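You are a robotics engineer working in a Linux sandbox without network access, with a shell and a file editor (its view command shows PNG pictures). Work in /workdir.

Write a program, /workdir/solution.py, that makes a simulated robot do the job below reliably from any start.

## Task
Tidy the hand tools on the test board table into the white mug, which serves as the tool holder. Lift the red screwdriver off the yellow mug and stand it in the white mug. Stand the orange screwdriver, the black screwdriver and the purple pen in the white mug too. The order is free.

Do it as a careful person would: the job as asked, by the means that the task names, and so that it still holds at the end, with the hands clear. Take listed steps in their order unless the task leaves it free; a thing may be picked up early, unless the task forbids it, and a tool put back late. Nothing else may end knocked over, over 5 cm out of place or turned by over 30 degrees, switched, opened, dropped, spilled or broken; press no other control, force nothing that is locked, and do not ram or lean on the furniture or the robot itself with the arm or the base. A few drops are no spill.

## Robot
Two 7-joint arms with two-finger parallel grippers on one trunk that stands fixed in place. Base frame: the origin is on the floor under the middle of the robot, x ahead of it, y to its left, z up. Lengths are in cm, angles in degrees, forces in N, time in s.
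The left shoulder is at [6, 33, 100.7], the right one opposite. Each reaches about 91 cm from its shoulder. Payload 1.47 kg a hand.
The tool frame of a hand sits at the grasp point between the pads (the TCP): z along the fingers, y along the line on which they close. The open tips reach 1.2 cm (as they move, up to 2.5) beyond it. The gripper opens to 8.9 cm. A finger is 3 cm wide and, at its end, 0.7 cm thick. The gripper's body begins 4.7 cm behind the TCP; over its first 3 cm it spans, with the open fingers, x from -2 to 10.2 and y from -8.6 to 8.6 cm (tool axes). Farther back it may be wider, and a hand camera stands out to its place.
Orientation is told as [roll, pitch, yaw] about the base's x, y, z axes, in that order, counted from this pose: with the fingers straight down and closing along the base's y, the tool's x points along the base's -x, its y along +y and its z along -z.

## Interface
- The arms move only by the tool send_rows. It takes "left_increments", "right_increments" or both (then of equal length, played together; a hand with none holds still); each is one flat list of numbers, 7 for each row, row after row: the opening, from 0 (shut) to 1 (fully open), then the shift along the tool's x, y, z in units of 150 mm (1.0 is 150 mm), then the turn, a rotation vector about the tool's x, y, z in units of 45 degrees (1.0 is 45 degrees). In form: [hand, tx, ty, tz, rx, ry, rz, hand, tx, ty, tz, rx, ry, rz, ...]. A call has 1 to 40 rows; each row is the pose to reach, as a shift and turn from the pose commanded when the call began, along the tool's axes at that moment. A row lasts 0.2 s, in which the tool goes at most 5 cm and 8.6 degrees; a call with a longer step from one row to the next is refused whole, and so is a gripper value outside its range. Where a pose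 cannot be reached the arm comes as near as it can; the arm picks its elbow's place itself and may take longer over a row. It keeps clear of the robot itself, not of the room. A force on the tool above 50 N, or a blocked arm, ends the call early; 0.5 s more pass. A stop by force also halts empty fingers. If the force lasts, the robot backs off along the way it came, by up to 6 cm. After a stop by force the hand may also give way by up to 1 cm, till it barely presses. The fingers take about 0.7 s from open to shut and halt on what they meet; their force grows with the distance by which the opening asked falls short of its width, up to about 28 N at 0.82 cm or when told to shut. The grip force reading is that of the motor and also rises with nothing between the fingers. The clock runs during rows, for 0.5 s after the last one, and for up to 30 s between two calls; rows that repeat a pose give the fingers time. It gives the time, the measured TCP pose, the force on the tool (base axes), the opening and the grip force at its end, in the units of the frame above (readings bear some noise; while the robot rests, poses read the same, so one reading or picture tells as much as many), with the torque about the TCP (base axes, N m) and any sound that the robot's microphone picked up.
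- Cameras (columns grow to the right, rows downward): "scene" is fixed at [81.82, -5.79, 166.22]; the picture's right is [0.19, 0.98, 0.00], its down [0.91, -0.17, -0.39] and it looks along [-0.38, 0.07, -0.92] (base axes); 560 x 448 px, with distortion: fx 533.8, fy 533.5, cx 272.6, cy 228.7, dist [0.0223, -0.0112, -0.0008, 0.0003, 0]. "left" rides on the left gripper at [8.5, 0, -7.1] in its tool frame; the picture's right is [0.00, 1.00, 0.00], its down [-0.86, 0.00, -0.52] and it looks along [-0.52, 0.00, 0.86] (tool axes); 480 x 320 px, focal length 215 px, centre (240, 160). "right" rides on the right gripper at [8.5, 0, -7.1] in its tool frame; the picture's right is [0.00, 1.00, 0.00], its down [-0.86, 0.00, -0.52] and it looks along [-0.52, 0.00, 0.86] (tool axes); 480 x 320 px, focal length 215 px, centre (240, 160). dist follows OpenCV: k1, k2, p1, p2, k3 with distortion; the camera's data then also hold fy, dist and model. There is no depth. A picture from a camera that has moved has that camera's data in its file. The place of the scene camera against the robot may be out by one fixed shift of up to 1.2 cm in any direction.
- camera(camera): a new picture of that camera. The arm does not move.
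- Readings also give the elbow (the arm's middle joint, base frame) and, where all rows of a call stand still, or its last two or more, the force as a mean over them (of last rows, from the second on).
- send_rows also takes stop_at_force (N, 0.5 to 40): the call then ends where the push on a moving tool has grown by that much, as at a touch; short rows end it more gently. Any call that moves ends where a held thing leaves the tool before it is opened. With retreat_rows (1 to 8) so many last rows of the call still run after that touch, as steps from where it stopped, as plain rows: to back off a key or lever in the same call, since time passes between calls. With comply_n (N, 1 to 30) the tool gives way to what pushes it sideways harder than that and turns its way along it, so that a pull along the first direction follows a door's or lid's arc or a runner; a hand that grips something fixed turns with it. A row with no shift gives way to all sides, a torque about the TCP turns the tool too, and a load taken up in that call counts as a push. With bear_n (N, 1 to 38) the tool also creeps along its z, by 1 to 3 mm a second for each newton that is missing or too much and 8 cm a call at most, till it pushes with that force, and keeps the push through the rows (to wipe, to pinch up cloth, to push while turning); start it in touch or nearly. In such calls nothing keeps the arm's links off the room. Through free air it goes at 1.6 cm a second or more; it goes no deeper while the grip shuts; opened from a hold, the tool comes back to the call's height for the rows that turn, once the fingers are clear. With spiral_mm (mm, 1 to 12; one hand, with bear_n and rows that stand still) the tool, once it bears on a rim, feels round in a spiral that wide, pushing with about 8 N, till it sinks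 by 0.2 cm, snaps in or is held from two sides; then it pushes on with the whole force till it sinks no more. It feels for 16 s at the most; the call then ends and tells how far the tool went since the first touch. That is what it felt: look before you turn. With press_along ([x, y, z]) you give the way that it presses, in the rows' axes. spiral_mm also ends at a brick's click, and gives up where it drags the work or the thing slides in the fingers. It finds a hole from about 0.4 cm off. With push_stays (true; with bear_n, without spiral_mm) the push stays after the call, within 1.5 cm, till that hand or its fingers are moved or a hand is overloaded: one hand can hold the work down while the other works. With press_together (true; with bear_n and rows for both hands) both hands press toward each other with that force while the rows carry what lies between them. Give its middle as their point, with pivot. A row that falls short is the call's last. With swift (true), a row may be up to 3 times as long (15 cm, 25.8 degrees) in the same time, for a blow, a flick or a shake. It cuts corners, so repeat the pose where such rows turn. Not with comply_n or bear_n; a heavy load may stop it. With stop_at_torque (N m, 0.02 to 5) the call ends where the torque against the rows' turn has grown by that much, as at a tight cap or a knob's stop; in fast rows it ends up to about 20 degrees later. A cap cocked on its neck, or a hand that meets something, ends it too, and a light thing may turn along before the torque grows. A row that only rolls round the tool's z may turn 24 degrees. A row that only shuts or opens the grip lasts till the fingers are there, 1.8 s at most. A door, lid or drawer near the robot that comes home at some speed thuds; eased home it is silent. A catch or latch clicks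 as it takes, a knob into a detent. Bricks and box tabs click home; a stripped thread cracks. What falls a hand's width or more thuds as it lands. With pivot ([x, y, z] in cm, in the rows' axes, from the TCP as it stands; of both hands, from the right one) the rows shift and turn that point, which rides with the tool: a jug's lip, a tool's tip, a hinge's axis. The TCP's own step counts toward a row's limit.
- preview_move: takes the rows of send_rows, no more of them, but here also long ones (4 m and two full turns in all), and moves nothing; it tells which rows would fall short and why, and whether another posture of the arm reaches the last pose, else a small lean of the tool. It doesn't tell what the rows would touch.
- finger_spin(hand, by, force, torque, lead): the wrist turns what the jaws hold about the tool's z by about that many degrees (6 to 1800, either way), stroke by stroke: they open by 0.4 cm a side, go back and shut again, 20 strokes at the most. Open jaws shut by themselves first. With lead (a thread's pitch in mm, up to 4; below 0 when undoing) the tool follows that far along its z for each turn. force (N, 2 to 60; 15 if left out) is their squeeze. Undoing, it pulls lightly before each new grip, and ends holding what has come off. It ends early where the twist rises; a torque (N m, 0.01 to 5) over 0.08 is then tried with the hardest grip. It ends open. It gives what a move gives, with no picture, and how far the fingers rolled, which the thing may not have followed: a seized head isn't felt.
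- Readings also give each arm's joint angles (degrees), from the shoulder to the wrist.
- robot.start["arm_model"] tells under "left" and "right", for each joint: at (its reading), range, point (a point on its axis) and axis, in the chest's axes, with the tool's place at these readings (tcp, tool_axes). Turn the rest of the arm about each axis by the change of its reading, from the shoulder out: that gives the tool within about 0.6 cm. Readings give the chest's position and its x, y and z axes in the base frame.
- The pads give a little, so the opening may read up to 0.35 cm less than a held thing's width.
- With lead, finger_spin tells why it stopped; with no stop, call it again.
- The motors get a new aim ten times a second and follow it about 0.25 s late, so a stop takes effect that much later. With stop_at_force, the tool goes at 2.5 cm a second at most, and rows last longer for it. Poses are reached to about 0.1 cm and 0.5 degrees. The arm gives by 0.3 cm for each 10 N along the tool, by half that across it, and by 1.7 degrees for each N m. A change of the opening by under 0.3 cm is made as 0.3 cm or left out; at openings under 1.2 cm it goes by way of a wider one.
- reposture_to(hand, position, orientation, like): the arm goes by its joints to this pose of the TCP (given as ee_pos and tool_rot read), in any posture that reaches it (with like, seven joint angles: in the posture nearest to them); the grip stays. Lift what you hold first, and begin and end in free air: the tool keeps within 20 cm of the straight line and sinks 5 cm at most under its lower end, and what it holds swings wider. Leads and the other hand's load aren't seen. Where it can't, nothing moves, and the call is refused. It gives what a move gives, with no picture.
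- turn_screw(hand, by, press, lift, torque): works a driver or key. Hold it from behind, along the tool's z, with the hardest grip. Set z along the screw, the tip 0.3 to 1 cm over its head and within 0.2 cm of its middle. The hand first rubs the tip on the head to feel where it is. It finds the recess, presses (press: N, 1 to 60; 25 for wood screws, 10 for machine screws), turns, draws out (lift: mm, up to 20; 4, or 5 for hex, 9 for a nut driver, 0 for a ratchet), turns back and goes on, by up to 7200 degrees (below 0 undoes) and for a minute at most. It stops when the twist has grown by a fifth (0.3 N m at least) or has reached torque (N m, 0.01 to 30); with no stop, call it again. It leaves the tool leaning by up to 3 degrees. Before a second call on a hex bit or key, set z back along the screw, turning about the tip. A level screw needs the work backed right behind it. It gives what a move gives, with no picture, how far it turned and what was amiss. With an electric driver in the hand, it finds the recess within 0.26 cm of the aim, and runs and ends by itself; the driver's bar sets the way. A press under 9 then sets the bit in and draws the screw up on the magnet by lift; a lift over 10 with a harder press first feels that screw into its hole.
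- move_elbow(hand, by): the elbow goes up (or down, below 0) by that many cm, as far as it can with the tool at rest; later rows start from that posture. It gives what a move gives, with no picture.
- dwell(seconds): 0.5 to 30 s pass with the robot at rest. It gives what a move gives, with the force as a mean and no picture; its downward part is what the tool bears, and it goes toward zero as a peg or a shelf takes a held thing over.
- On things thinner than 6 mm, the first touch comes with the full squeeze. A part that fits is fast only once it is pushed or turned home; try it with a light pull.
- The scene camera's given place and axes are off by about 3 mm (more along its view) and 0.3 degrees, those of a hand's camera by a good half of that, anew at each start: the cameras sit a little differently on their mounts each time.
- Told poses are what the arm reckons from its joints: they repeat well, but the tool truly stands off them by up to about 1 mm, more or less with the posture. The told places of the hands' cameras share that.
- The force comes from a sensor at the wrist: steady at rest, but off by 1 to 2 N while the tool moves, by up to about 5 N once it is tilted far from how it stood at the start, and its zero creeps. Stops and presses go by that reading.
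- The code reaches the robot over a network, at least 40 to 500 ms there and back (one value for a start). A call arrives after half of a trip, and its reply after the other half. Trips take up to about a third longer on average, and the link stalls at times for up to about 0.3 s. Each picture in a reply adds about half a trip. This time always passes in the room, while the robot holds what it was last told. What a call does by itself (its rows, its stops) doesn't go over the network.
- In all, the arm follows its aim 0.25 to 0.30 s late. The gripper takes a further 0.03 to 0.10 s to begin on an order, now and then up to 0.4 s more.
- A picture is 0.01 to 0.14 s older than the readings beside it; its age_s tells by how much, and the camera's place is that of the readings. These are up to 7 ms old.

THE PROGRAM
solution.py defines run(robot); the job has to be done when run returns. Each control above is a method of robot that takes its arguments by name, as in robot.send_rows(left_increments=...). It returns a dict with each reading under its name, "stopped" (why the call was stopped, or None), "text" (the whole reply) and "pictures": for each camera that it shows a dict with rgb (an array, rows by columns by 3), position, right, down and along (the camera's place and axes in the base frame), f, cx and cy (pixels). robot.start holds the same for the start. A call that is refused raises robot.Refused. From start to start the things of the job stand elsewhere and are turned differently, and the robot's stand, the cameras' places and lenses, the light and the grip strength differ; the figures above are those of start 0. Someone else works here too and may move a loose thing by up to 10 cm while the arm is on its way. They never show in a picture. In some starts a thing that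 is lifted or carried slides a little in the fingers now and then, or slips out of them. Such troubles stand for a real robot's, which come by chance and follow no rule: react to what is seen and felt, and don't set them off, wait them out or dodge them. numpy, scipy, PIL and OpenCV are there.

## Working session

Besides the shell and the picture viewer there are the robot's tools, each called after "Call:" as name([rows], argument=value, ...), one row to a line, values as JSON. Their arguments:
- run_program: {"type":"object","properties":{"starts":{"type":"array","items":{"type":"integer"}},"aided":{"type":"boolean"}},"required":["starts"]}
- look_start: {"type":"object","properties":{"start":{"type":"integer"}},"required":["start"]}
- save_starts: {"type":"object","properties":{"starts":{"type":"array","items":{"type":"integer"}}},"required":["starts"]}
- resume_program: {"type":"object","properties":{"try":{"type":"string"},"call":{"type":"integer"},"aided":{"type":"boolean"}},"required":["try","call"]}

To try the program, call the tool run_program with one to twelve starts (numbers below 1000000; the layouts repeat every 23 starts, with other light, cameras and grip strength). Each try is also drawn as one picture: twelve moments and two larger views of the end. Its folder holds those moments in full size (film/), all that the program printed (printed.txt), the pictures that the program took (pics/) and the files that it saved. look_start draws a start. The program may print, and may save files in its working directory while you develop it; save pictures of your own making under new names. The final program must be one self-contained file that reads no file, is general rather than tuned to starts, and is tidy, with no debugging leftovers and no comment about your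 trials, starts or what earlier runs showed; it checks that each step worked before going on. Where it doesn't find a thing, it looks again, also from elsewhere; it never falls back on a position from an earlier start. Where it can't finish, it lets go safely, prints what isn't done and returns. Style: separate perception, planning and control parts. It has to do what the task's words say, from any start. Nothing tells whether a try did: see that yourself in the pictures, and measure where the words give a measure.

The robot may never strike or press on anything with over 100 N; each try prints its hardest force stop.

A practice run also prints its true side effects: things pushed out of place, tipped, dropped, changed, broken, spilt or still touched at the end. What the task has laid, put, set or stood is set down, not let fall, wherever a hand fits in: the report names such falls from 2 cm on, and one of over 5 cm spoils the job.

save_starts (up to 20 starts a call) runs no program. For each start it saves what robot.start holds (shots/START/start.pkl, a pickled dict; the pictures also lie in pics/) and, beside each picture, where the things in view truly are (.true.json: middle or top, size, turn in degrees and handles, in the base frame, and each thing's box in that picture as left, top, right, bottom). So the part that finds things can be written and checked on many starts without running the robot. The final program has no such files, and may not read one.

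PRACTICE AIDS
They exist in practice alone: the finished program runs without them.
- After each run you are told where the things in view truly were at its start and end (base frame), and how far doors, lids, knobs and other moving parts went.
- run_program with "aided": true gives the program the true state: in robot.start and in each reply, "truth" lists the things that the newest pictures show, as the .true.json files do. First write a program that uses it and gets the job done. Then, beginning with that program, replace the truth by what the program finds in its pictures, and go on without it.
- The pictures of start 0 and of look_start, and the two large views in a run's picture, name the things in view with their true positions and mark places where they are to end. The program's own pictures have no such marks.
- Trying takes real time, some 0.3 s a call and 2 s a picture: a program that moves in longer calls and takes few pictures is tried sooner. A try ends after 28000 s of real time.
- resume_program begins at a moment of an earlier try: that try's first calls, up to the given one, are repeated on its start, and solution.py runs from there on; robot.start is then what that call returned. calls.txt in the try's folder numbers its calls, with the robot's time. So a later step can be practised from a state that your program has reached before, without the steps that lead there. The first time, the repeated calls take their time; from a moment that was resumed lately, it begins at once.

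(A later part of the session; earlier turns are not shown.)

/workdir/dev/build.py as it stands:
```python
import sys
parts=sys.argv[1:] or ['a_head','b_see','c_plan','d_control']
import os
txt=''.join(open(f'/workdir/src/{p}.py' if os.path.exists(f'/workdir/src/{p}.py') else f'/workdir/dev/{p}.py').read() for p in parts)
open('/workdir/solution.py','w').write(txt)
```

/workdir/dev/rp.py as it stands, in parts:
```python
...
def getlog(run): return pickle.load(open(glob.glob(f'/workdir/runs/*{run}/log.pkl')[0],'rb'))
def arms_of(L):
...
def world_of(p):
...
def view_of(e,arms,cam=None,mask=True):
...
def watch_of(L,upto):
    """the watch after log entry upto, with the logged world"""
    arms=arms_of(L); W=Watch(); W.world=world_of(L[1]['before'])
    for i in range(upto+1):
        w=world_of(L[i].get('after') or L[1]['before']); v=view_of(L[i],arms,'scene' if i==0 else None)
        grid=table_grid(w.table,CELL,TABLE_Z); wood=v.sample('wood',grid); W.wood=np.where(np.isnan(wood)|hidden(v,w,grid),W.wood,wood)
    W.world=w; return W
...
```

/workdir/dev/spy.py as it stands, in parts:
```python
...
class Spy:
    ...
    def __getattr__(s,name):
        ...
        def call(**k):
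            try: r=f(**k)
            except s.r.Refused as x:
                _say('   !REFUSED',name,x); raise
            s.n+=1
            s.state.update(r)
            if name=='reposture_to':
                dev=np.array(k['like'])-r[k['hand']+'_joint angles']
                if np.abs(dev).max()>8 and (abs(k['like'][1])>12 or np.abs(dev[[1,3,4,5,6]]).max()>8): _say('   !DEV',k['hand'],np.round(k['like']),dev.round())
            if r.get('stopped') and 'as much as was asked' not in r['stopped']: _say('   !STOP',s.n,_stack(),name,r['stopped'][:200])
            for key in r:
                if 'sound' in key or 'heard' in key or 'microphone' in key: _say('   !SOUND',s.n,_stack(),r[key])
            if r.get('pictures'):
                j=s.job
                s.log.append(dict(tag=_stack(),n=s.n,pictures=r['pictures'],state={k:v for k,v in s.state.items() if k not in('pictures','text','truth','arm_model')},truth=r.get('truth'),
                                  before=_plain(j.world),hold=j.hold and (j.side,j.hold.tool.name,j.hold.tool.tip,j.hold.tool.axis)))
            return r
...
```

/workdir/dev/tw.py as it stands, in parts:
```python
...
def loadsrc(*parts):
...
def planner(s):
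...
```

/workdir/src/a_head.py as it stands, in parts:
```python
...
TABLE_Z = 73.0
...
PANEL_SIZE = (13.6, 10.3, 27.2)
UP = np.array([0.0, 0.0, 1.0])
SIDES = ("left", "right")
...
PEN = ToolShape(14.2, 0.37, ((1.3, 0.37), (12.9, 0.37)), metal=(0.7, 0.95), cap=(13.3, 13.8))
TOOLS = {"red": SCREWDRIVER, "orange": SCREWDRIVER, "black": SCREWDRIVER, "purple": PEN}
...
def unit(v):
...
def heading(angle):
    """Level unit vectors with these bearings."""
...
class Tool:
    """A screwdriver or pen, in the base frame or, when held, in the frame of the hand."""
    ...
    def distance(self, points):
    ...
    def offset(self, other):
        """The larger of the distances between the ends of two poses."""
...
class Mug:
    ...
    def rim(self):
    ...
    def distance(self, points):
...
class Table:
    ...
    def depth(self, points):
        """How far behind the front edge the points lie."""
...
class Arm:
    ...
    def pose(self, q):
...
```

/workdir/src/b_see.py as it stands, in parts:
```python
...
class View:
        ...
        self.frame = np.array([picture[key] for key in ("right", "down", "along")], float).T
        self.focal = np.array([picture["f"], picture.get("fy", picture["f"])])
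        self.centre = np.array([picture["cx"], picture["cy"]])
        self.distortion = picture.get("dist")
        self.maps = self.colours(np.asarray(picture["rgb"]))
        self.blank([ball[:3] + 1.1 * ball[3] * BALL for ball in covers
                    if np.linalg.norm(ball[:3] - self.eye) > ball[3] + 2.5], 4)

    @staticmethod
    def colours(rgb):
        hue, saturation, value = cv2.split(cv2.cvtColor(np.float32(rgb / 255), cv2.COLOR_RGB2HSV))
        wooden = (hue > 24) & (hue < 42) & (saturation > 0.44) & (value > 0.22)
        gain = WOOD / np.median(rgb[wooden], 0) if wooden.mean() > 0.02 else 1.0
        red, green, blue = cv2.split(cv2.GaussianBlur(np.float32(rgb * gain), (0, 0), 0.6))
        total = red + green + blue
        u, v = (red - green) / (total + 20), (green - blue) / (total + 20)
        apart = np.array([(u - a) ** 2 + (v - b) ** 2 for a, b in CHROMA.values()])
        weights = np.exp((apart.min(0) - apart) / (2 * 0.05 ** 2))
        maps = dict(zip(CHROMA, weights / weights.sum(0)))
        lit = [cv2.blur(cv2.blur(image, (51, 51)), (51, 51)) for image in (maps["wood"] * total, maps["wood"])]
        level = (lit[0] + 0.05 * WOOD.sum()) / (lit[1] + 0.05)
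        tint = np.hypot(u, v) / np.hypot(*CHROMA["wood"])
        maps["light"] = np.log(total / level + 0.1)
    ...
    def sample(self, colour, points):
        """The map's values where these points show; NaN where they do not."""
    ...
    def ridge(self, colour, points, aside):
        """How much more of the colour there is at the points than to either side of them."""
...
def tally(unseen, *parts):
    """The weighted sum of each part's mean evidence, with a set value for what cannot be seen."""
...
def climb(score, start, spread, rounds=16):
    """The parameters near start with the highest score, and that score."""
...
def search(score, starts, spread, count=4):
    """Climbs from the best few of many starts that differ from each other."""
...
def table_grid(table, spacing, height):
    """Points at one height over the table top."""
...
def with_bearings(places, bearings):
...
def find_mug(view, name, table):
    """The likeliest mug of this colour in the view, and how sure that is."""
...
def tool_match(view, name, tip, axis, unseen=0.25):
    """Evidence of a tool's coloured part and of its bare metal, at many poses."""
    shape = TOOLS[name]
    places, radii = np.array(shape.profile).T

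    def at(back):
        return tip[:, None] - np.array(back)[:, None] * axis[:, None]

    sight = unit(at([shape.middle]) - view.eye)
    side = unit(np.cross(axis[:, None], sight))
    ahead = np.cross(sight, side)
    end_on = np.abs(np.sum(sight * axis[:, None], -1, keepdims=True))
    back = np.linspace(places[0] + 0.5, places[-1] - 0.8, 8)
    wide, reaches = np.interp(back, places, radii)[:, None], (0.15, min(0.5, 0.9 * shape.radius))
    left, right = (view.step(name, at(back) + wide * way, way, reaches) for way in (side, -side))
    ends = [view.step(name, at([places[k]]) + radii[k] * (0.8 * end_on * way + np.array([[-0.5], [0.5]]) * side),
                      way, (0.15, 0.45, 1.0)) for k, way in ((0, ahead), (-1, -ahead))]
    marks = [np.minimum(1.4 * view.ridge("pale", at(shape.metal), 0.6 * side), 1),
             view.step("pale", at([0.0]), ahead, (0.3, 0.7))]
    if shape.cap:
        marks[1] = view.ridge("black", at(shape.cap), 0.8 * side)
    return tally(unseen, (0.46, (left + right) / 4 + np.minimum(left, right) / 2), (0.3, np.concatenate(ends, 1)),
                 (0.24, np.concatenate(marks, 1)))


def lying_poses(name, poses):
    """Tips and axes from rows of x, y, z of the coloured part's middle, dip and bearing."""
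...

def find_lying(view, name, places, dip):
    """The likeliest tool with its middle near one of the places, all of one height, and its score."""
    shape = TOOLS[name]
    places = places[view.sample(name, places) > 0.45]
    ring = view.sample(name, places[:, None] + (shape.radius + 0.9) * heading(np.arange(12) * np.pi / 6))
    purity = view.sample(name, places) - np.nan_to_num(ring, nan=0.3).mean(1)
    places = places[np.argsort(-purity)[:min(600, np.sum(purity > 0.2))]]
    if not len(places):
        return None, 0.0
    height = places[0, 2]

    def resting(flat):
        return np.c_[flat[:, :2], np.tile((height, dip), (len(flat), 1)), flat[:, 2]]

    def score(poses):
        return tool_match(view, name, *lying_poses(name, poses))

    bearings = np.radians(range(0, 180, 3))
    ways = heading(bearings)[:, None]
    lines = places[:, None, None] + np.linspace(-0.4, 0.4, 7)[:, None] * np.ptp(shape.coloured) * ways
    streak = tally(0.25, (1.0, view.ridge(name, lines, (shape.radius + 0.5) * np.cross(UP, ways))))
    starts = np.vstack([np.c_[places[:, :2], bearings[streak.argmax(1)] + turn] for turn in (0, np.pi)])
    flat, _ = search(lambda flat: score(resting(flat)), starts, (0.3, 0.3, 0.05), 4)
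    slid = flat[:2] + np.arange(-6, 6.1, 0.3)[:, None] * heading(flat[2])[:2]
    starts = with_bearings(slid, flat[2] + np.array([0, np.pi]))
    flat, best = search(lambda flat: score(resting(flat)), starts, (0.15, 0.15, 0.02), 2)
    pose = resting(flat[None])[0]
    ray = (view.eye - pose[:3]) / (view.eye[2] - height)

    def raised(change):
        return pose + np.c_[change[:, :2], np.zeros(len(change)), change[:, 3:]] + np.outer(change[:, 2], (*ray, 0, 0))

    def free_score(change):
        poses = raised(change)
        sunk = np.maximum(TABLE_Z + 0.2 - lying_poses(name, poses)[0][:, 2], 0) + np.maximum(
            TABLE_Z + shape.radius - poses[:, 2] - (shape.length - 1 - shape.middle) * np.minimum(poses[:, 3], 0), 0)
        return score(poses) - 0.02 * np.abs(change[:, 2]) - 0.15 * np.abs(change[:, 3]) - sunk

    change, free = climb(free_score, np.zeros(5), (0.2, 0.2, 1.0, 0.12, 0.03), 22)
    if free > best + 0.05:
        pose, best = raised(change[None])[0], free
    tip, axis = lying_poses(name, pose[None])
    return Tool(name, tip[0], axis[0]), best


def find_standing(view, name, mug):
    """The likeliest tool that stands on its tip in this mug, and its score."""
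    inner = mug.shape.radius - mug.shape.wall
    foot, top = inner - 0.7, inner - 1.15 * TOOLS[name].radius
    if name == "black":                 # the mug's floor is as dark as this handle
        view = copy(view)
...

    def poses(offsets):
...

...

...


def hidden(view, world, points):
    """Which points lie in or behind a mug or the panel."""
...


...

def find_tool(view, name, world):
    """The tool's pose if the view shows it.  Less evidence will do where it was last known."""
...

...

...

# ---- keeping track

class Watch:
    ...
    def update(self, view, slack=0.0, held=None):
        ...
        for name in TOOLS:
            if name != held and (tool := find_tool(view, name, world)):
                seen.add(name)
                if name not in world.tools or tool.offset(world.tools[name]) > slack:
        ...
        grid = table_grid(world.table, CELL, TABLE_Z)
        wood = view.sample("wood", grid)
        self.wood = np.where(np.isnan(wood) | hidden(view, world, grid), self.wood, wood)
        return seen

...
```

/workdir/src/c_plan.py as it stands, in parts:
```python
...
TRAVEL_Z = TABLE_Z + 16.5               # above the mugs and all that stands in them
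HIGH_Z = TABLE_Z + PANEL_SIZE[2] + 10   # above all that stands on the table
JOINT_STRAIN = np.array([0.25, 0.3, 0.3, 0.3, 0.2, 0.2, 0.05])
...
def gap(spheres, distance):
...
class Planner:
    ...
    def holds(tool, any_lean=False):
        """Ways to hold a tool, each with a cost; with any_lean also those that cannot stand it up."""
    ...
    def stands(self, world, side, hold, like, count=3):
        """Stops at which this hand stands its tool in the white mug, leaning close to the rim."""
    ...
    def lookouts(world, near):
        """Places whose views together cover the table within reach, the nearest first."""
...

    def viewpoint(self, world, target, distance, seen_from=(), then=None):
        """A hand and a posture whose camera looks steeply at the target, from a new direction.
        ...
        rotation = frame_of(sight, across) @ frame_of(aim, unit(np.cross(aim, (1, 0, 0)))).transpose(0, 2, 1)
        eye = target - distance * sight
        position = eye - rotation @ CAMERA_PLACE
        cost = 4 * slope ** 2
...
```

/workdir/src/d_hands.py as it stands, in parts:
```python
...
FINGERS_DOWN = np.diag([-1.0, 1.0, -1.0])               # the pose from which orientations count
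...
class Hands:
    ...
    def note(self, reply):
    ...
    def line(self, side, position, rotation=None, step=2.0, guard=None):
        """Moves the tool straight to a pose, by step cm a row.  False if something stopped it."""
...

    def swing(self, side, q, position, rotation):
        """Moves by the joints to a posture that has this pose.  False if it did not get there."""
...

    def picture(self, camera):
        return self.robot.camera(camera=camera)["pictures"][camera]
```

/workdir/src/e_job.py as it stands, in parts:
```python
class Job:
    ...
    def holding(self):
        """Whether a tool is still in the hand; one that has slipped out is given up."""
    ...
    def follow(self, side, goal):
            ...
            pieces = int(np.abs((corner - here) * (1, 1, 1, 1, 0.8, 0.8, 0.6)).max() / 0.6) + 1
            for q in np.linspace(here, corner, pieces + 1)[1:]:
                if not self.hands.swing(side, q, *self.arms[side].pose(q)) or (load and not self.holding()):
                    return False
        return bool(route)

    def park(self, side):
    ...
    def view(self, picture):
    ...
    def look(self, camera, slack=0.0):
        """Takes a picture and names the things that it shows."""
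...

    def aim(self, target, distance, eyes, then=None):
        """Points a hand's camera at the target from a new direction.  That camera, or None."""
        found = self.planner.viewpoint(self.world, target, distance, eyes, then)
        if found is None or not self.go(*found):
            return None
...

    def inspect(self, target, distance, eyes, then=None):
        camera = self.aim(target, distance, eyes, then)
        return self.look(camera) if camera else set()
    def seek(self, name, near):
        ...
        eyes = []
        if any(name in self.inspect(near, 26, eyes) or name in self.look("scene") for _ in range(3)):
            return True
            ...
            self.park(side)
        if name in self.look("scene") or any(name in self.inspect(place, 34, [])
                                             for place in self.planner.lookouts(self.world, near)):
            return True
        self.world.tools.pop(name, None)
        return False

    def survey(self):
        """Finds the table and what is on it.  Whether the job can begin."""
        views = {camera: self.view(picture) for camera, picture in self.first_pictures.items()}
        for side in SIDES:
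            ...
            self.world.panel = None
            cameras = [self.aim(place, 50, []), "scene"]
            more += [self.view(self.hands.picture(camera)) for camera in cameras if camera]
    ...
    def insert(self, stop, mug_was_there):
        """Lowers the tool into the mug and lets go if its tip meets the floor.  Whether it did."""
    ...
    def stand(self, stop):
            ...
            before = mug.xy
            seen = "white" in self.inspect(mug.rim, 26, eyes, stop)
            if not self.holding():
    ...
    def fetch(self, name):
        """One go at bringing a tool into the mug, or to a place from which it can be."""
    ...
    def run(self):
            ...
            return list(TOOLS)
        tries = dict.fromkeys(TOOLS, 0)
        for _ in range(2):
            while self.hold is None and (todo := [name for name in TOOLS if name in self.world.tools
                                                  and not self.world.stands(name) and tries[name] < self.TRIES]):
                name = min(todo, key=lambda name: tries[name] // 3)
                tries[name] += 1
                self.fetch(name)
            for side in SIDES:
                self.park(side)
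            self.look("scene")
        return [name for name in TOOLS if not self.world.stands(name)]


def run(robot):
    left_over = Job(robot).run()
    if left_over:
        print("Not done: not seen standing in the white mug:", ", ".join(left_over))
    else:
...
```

View /workdir/v/a.png

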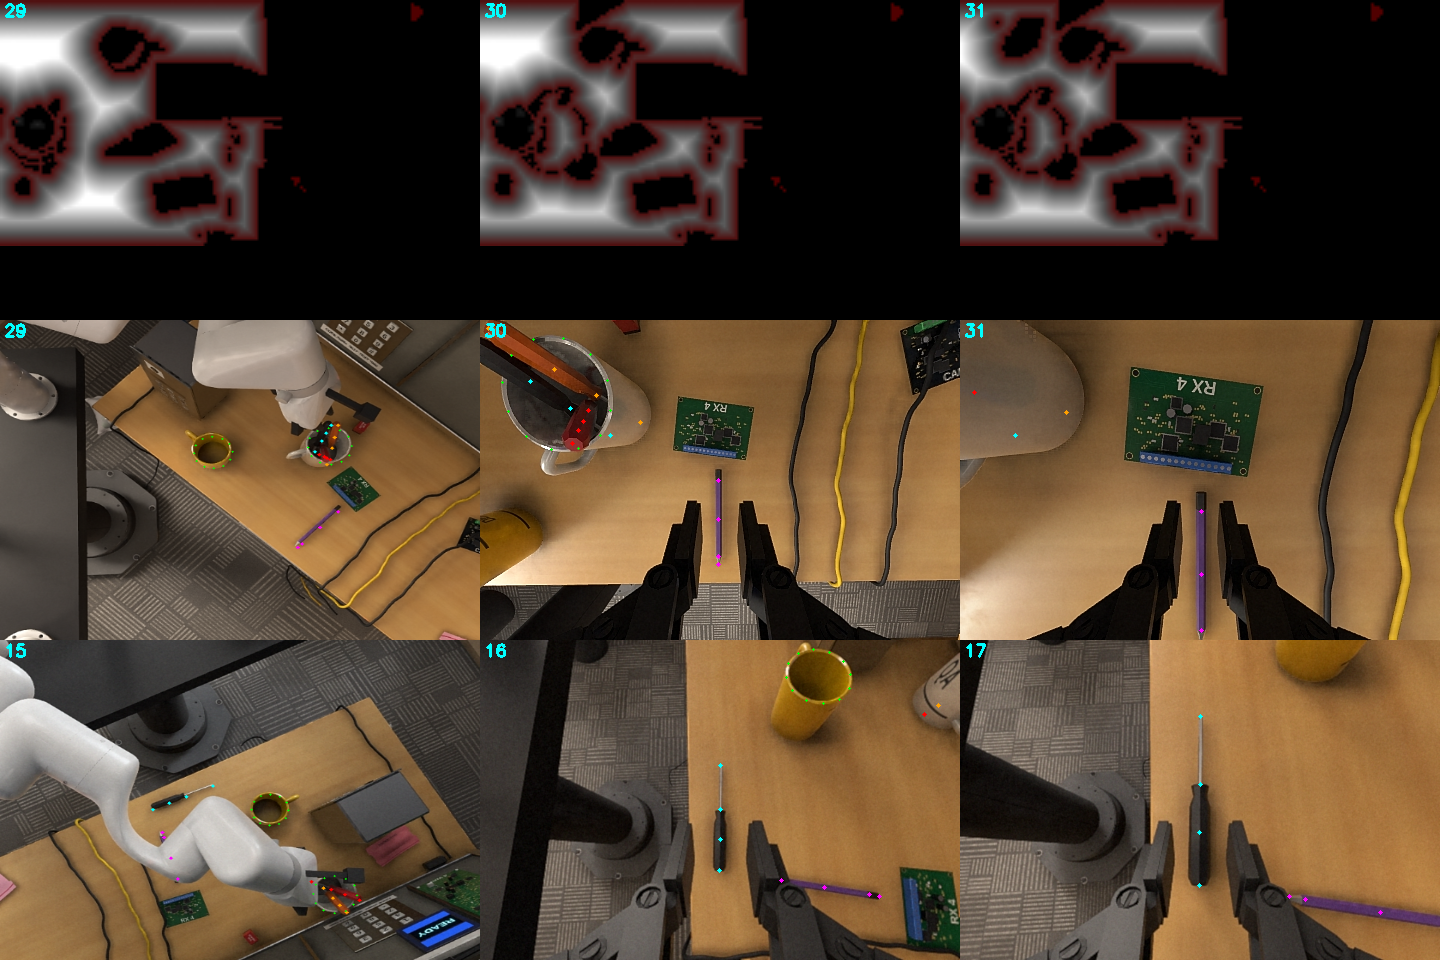

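```bash
cd /workdir; python - <<'E'
p='src/b_see.py'; s=open(p).read()
a=s.index('def find_lying'); b=s.index('def find_standing')
s=s[:a]+'''def find_lying(view, name, places, dip):
    """The likeliest tool with its middle near one of the places, all of one height, either way round."""
    shape = TOOLS[name]
    places = places[view.sample(name, places) > 0.45]
    ring = view.sample(name, places[:, None] + (shape.radius + 0.9) * heading(np.arange(12) * np.pi / 6))
    purity = view.sample(name, places) - np.nan_to_num(ring, nan=0.3).mean(1)
    places = places[np.argsort(-purity)[:min(600, np.sum(purity > 0.2))]]
    if not len(places):
        return

    def resting(flat):
        return np.c_[flat[:, :2], np.tile((places[0, 2], dip), (len(flat), 1)), flat[:, 2]]

    def score(flat):
        return tool_match(view, name, *lying_poses(name, resting(flat)))

    bearings = np.radians(range(0, 180, 3))
    ways = heading(bearings)[:, None]
    lines = places[:, None, None] + np.linspace(-0.4, 0.4, 7)[:, None] * np.ptp(shape.coloured) * ways
    streak = tally(0.25, (1.0, view.ridge(name, lines, (shape.radius + 0.5) * np.cross(UP, ways))))
    starts = np.vstack([np.c_[places[:, :2], bearings[streak.argmax(1)] + turn] for turn in (0, np.pi)])
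    rough, _ = search(score, starts, (0.3, 0.3, 0.05), 4)
    slid = rough[:2] + np.arange(-6, 6.1, 0.3)[:, None] * heading(rough[2])[:2]
    for turn in (0, np.pi):
        flat, best = search(score, with_bearings(slid, [rough[2] + turn]), (0.15, 0.15, 0.02), 1)
        yield propped(view, name, resting(flat[None])[0], best)


def propped(view, name, pose, score):
    """The tool and its score, raised or tilted from this pose if it clearly lies on something."""
    shape = TOOLS[name]
    ray = (view.eye - pose[:3]) / (view.eye[2] - pose[2])

    def raised(change):
        return pose + np.c_[change[:, :2], np.zeros(len(change)), change[:, 3:]] + np.outer(change[:, 2], (*ray, 0, 0))

    def free_score(change):
        tip, axis = lying_poses(name, raised(change))
        butt = tip - (shape.length - 1) * axis
        sunk = np.maximum(TABLE_Z + 0.2 - tip[:, 2], 0) + np.maximum(TABLE_Z + shape.radius - butt[:, 2], 0)
        return tool_match(view, name, tip, axis) - np.abs(change[:, 2:4]) @ (0.02, 0.15) - sunk

    change, free = climb(free_score, np.zeros(5), (0.2, 0.2, 1.0, 0.12, 0.03), 22)
    better = free > score + 0.05
    tip, axis = lying_poses(name, raised(better * change[None]))
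    return Tool(name, tip[0], axis[0]), free if better else score


'''+s[b:]
a=s.index('def hidden'); b=s.index('def find_tool')
s=s[:a]+'''def sight_gap(view, world, points):
    """By how much the lines of sight to these points miss the mugs and the panel."""
    rays = points + np.arange(0, 40, 1.3).reshape(-1, *[1] * points.ndim) * unit(view.eye - points)
    gaps = [np.maximum(np.linalg.norm(rays[..., :2] - mug.xy, axis=-1) - mug.shape.radius, rays[..., 2] - mug.rim[2])
            for mug in world.mugs.values()]
    return np.min([world.panel.distance(rays) - 0.5, *gaps], (0, 1))


def tool_candidates(view, name, world):
    """Where the tool may be, with scores: on the table, across a mug or in one."""
    shape = TOOLS[name]
    grid = table_grid(world.table, 0.4, TABLE_Z + shape.radius).reshape(-1, 3)
    lying = list(find_lying(view, name, grid, 0.0))
    for mug in world.mugs.values():
        near = grid[np.linalg.norm(grid[:, :2] - mug.xy, axis=1) < mug.shape.radius + 1] + mug.shape.height * UP
        dip = 0.0 if shape is PEN else np.arctan2(shape.radius - shape.thin, 1.75 * mug.shape.radius)
        lying += [(tool, score - 0.12 * (mug.name == "white")) for tool, score in find_lying(view, name, near, dip)]
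    for tool, score in lying:
        if world.table.depth(tool.at(shape.middle)) > 0:
            yield tool, score * np.mean(sight_gap(view, world, tool.at(np.linspace(*shape.coloured, 8))) > 0)
    for mug in world.mugs.values():
        tool, score = find_standing(view, name, mug)
        yield tool, score - 0.12 * (mug.name == "yellow")


'''+s[b:]
s=s.replace('''        wood = view.sample("wood", grid)
        self.wood = np.where(np.isnan(wood) | hidden(view, world, grid), self.wood, wood)
''','''        wood, clear = view.sample("wood", grid), sight_gap(view, world, grid)
        steep = unit(view.eye - grid)[..., 2] > 0.6
        self.wood = np.where((wood > 0.5) & (clear > 0) | (wood < 0.5) & (clear > 5) & steep, wood, self.wood)
''')
s=s.replace('''        marks[1] = view.ridge("black", at(shape.cap), 0.8 * side)
''','''        marks = [marks[0] - view.sample("black", at(shape.metal)), view.ridge("black", at(shape.cap), 0.8 * side)]
''')
open(p,'w').write(s)
p='dev/rp.py'; s=open(p).read()
s=s.replace("W.wood=np.where(np.isnan(wood)|hidden(v,w,grid),W.wood,wood)","clear=sight_gap(v,w,grid); W.wood=np.where((wood>.5)&(clear>0)|(wood<.5)&(clear>5)&(unit(v.eye-grid)[...,2]>.6),wood,W.wood)")
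open(p,'w').write(s)
E
cd dev; python /tmp/d4.py
cat > /tmp/d5.py <<'E'
import sys; sys.path.insert(0,'/workdir/dev')
from rp import *
loadsrc('a_head','b_see','c_plan')
R={}
for run in sorted(glob.glob('/workdir/runs/009*')):
    L=getlog(run.split('/')[-1]); arms=arms_of(L)
    for i,e in enumerate(L[1:],1):
        if 'white' not in e['seen']: continue
        w=world_of(e['after']); v=view_of(e,arms); m,_=find_mug(v,'white',w.table); cam='scene' if 'scene' in e['pictures'] else 'hand'
        x,y=np.meshgrid(*[np.arange(-4,4.01,.1)]*2); k=np.hypot(x,y)<3.8; pts=m.rim+np.c_[x[k],y[k],0*x[k]]
        for n in ('red','orange','purple'):
            if e.get('hold') and e['hold'][1]==n: continue
            a=np.nansum(v.sample(n,pts)>0.6)*0.01
            R.setdefault((n,cam,w.stands(n)),[]).append(round(float(a),2))
for k in sorted(R): r=sorted(R[k]); print(k,len(r),r[:8] if k[2] else r[-5:])
E
python /tmp/d5.py
```

```text
[(0.7, array([ 51.07, -17.74,  73.37])), (0.58, array([ 64.89, -20.65,  73.37])), (0.1, array([84.56,  7.54, 73.6 ])), (-0.08, array([57.17,  8.82, 73.6 ]))] (array([ 50.73, -17.55,  73.37]), array([-0.98,  0.19,  0.  ]))
[(0.63, array([ 51.24, -17.75,  73.37])), (0.61, array([ 65.11, -20.8 ,  73.37])), (0.1, array([81.31,  7.54, 73.6 ])), (-0.02, array([57.21,  6.18, 73.6 ]))] (array([ 64.89, -20.66,  73.37]), array([ 0.98, -0.21,  0.  ]))
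('orange', 'hand', np.False_) 12 [0.0, 0.0, 0.0, 0.01, 0.04]
('orange', 'hand', np.True_) 31 [3.19, 3.95, 3.98, 4.2, 4.34, 4.39, 4.48, 4.55]
('orange', 'scene', np.False_) 9 [0.0, 0.0, 0.0, 0.0, 0.0]
('orange', 'scene', np.True_) 40 [0.0, 0.71, 3.61, 3.93, 4.13, 4.17, 4.18, 4.39]
('purple', 'hand', np.False_) 36 [0.0, 0.0, 0.0, 0.0, 0.05]
('purple', 'hand', np.True_) 8 [0.52, 0.78, 0.83, 1.76, 2.31, 2.91, 4.38, 5.83]
('purple', 'scene', np.False_) 36 [0.0, 0.0, 0.0, 0.0, 0.0]
('purple', 'scene', np.True_) 12 [0.0, 0.0, 0.0, 0.0, 0.01, 0.05, 0.57, 0.59]
('red', 'hand', np.True_) 43 [2.4, 2.94, 2.97, 3.01, 3.24, 3.62, 3.86, 3.88]
('red', 'scene', np.False_) 4 [0.0, 0.0, 0.0, 0.0]
('red', 'scene', np.True_) 45 [1.33, 1.64, 2.15, 2.25, 2.31, 2.32, 2.35, 2.35]
```

View /workdir/v/a.png

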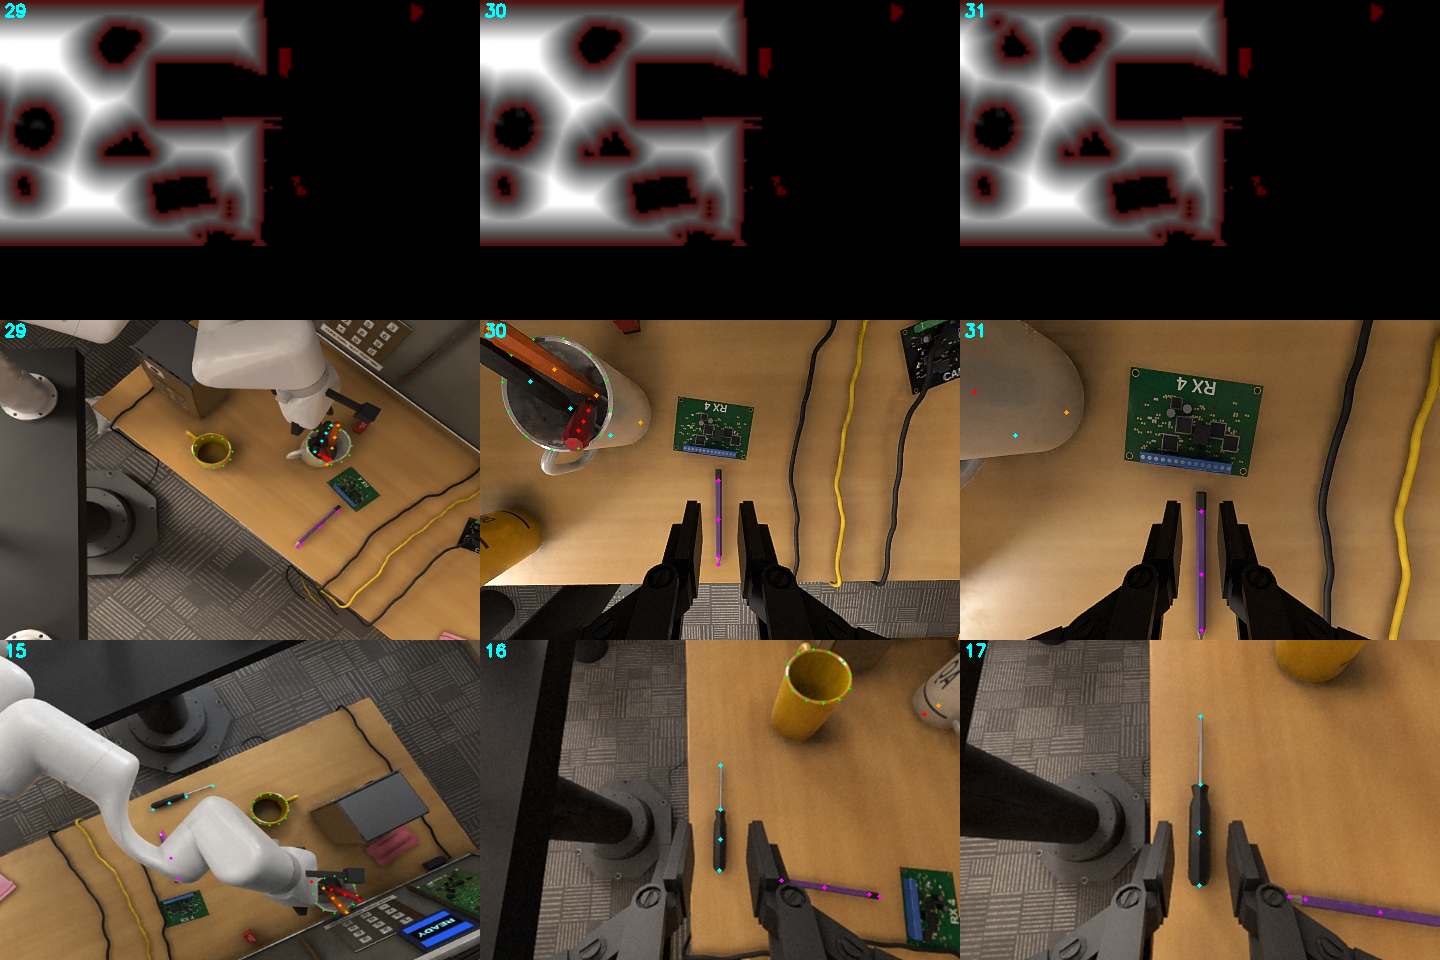

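```bash
cd /workdir; python - <<'E'
p='src/b_see.py'; s=open(p).read()
a=s.index('def find_tool'); b=s.index('# ---- keeping track')
s=s[:a]+'''def shows_in(view, name, mug):
    """Whether some of a tool's colour shows in the mouth of the mug.  Black always does."""
    offsets = np.array(list(product(np.arange(-4, 4, 0.1), repeat=2)))
    offsets = offsets[np.linalg.norm(offsets, axis=1) < mug.shape.radius - 0.6]
    area = 0.01 * np.sum(view.sample(name, mug.rim + np.c_[offsets, np.zeros(len(offsets))]) > 0.6)
    return name != "black" and area > 0.3


def find_tool(view, name, world):
    """The tool's pose if the view shows it.  Less evidence will do where it was last known."""
    known, white = world.tools.get(name), world.mugs.get("white")
    fair = []
    for tool, score in tool_candidates(view, name, world):
        expected = 0.0 if known is None else np.exp(-(tool.offset(known) / 3) ** 2)
        needed = 0.48 if known is None else 0.56 - 0.16 * expected
        if white is not None and white.holds(tool):
            if world.stands(name):
                expected, needed = 1.0, 0.3
            if shows_in(view, name, white):
                needed = 0.1
        if score > needed:
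            fair.append((score + 0.12 * expected, tool))
    return max(fair, key=lambda entry: entry[0])[1] if fair else None


'''+s[b:]
open(p,'w').write(s)

p='src/d_hands.py'; s=open(p).read()
a=s.index('    def swing'); b=s.index('    def picture')
s=s[:a]+'''    def swing(self, side, q, poses):
        """Moves by the joints to the posture, whose pose is the last of these, or else straight through them all."""
        position, rotation = poses[-1]
        angles = Rotation.from_matrix(rotation @ FINGERS_DOWN).as_euler("xyz", degrees=True)
        try:
            return not self.note(self.robot.reposture_to(
                hand=side, position=position.tolist(), orientation=angles.tolist(), like=np.degrees(q).tolist()
            ))["stopped"]
        except self.robot.Refused:
            return all(self.line(side, *pose) for pose in poses) and self.near(side, position, 1.0)

    def near(self, side, position, within):
        return np.linalg.norm(self.pose(side)[0] - position) < within

'''+s[b:]
open(p,'w').write(s)

p='src/e_job.py'; s=open(p).read()
s=s.replace('''            for q in np.linspace(here, corner, pieces + 1)[1:]:
                if not self.hands.swing(side, q, *self.arms[side].pose(q)) or (load and not self.holding()):
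                    return False
''','''            for piece in np.linspace(here, corner, 3 * pieces + 1)[1:].reshape(pieces, 3, 7):
                moved = self.hands.swing(side, piece[-1], [self.arms[side].pose(q) for q in piece])
                if not moved or (load and not self.holding()):
                    return False
''')
s=s.replace('''    def aim(self, target, distance, eyes, then=None):
        """Points a hand's camera at the target from a new direction.  That camera, or None."""
        found = self.planner.viewpoint(self.world, target, distance, eyes, then)
''','''    def aim(self, target, eyes, then=None):
        """Points a hand's camera at the target from a new direction.  That camera, or None."""
        found = self.planner.viewpoint(self.world, target, eyes, then)
''')
s=s.replace('''    def inspect(self, target, distance, eyes, then=None):
        camera = self.aim(target, distance, eyes, then)''','''    def inspect(self, target, eyes, then=None):
        camera = self.aim(target, eyes, then)''')
s=s.replace("self.inspect(near, 26, eyes)","self.inspect(near, eyes)").replace("self.inspect(place, 34, [])","self.inspect(place, [])").replace("self.aim(place, 50, [])","self.aim(place, [])").replace("self.inspect(mug.rim, 26, eyes, stop)","self.inspect(mug.rim, eyes, stop)")
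a=s.index('        tries = dict.fromkeys'); b=s.index('        return [name for name in TOOLS if not self.world.stands')
s=s[:a]+'''        tries = dict.fromkeys(TOOLS, 0)

        def todo():
            names = [name for name in TOOLS if name in self.world.tools and not self.world.stands(name)]
            return sorted((name for name in names if tries[name] < self.TRIES), key=lambda name: tries[name] // 3)

        while True:
            if not todo() or self.hold:
                for side in SIDES:
                    self.park(side)
                self.look("scene")
                if not todo() or self.hold:
                    break
            name = todo()[0]
            tries[name] += 1
            self.fetch(name)
'''+s[b:]
open(p,'w').write(s)

p='src/c_plan.py'; s=open(p).read()
s=s.replace("def viewpoint(self, world, target, distance, seen_from=(), then=None):","def viewpoint(self, world, target, seen_from=(), then=None):")
s=s.replace('''        eye = target - distance * sight
''','''        eye = target - max(26, self.travel_level(world) + 16 - target[2]) * sight
''')
s=s.replace('''    @staticmethod
    def headroom(world, spheres):
        """Height over the level of travel, which lies above the panel while that is not found."""
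        return gap(spheres, lambda p: p[..., 2]) - (TRAVEL_Z if world.panel else HIGH_Z)
''','''    @staticmethod
    def travel_level(world):
        return TRAVEL_Z if world.panel else HIGH_Z

    def headroom(self, world, spheres):
        return gap(spheres, lambda p: p[..., 2]) - self.travel_level(world)
''')
s=s.replace("HIGH_Z = TABLE_Z + PANEL_SIZE[2] + 10   # above all that stands on the table","HIGH_Z = TABLE_Z + PANEL_SIZE[2] + 10   # above the panel too, while that is not found")
open(p,'w').write(s)
E
cd dev; sed -i "s/_say('   !REFUSED',name,x)/_say('   !REFUSED',name,x,s.state.get(str(k.get('hand'))+'_joint angles'),np.round(k.get('like',0)))/" spy.py
cat > t_false.py <<'E'
from rp import *
loadsrc('a_head','b_see','c_plan')
from multiprocessing import Pool
def one(a):
    run,i=a; L=LL[run]; e=L[i]; arms=arms_of(L); v=view_of(e,arms); w=world_of(e['before']); w.mugs=world_of(e['after']).mugs; out=[]
    wa=world_of(e['after'])
    for n in TOOLS:
        if e.get('hold') and e['hold'][1]==n or n not in wa.tools: continue
        C=list(tool_candidates(v,n,w)); ref=wa.tools[n]; wh=w.mugs['white']
        same=lambda t: wh.holds(t) if wa.stands(n) else np.linalg.norm(t.at(t.shape.middle)-ref.at(t.shape.middle))<3 and abs(t.axis[2])<.5
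        out.append((n,'scene' if 'scene' in e['pictures'] else 'hand',max([(round(float(s),2),run[4:],i) for t,s in C if not same(t)],default=(0,run,i))))
        t=find_tool(v,n,w)
        if t is not None and (not same(t) or not wa.stands(n) and t.offset(ref)>2.5): print('DIFF',run,i,n,t.tip,ref.tip,flush=True)
    return out
if __name__=='__main__':
    cv2.setNumThreads(1)
    LL={r.split('/')[-1]:getlog(r.split('/')[-1]) for a in sys.argv[1:] for r in sorted(glob.glob(f'/workdir/runs/{a}*'))}
    with Pool(2) as P: R=sum(P.map(one,[(r,i) for r in LL for i in range(1,len(LL[r])) if 'after' in LL[r][i]],4),[])
    for n in TOOLS:
        for c in('scene','hand'): print(n,c,sorted([r[2] for r in R if r[:2]==(n,c)])[::-1][:5])
E
time OMP_NUM_THREADS=1 python t_false.py 009
```

```text
DIFF 009_start61 17 purple [ 65.11 -20.8   73.37] [ 51.24 -17.75  73.37]
DIFF 009_start61 16 purple [ 51.07 -17.74  73.37] [ 64.89 -20.66  73.37]
red scene [(0.43, 'start57', 1), (0.38, 'start57', 19), (0.37, 'start57', 30), (0.37, 'start57', 12), (0.37, 'start57', 11)]
red hand [(0.74, 'start57', 3), (0.63, 'start57', 2), (0.57, 'start55', 9), (0.53, 'start61', 12), (0.52, 'start57', 34)]
orange scene [(0.43, 'start61', 15), (0.42, 'start61', 22), (0.37, 'start61', 1), (0.36, 'start55', 29), (0.34, 'start55', 50)]
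orange hand [(0.56, 'start61', 26), (0.51, 'start55', 51), (0.49, 'start55', 54), (0.44, 'start57', 27), (0.42, 'start55', 23)]
black scene [(0.41, 'start57', 1), (0.4, 'start57', 12), (0.38, 'start61', 27), (0.37, 'start55', 20), (0.37, 'start55', 13)]
black hand [(0.45, 'start61', 9), (0.45, 'start46', 25), (0.44, 'start61', 26), (0.43, 'start61', 25), (0.43, 'start57', 32)]
purple scene [(0.34, 'start55', 34), (0.34, 'start55', 33), (0.34, 'start55', 32), (0.29, 'start55', 57), (0.28, 'start55', 58)]
purple hand [(0.34, 'start61', 28), (0.31, 'start55', 56), (0.3, 'start57', 16), (0.28, 'start61', 9), (0.27, 'start46', 38)]
real	5m17.738s
user	10m19.445s
sys	0m2.249s
```

```bash
cd /workdir; python - <<'E'
p='src/b_see.py'; s=open(p).read()
s=s.replace('''            if name != held and (tool := find_tool(view, name, world)):
''','''            if name == held or (world.stands(name) and "white" not in seen):
                continue
            if tool := find_tool(view, name, world):
''')
open(p,'w').write(s)
p='src/e_job.py'; s=open(p).read()
s=s.replace('''        for side in SIDES:
            self.park(side)
        if name in self.look("scene") or any(name in self.inspect(place, [])
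                                             for place in self.planner.lookouts(self.world, near)):
            return True
        self.world.tools.pop(name, None)
        return False
''','''        self.world.tools.pop(name, None)
        for side in SIDES:
            self.park(side)
        return name in self.look("scene") or any(name in self.inspect(place, [])
                                                 for place in self.planner.lookouts(self.world, near))
''')
open(p,'w').write(s)
E
cd dev; python build.py a_head b_see c_plan d_hands e_job spy
```

```text
(no output)
```

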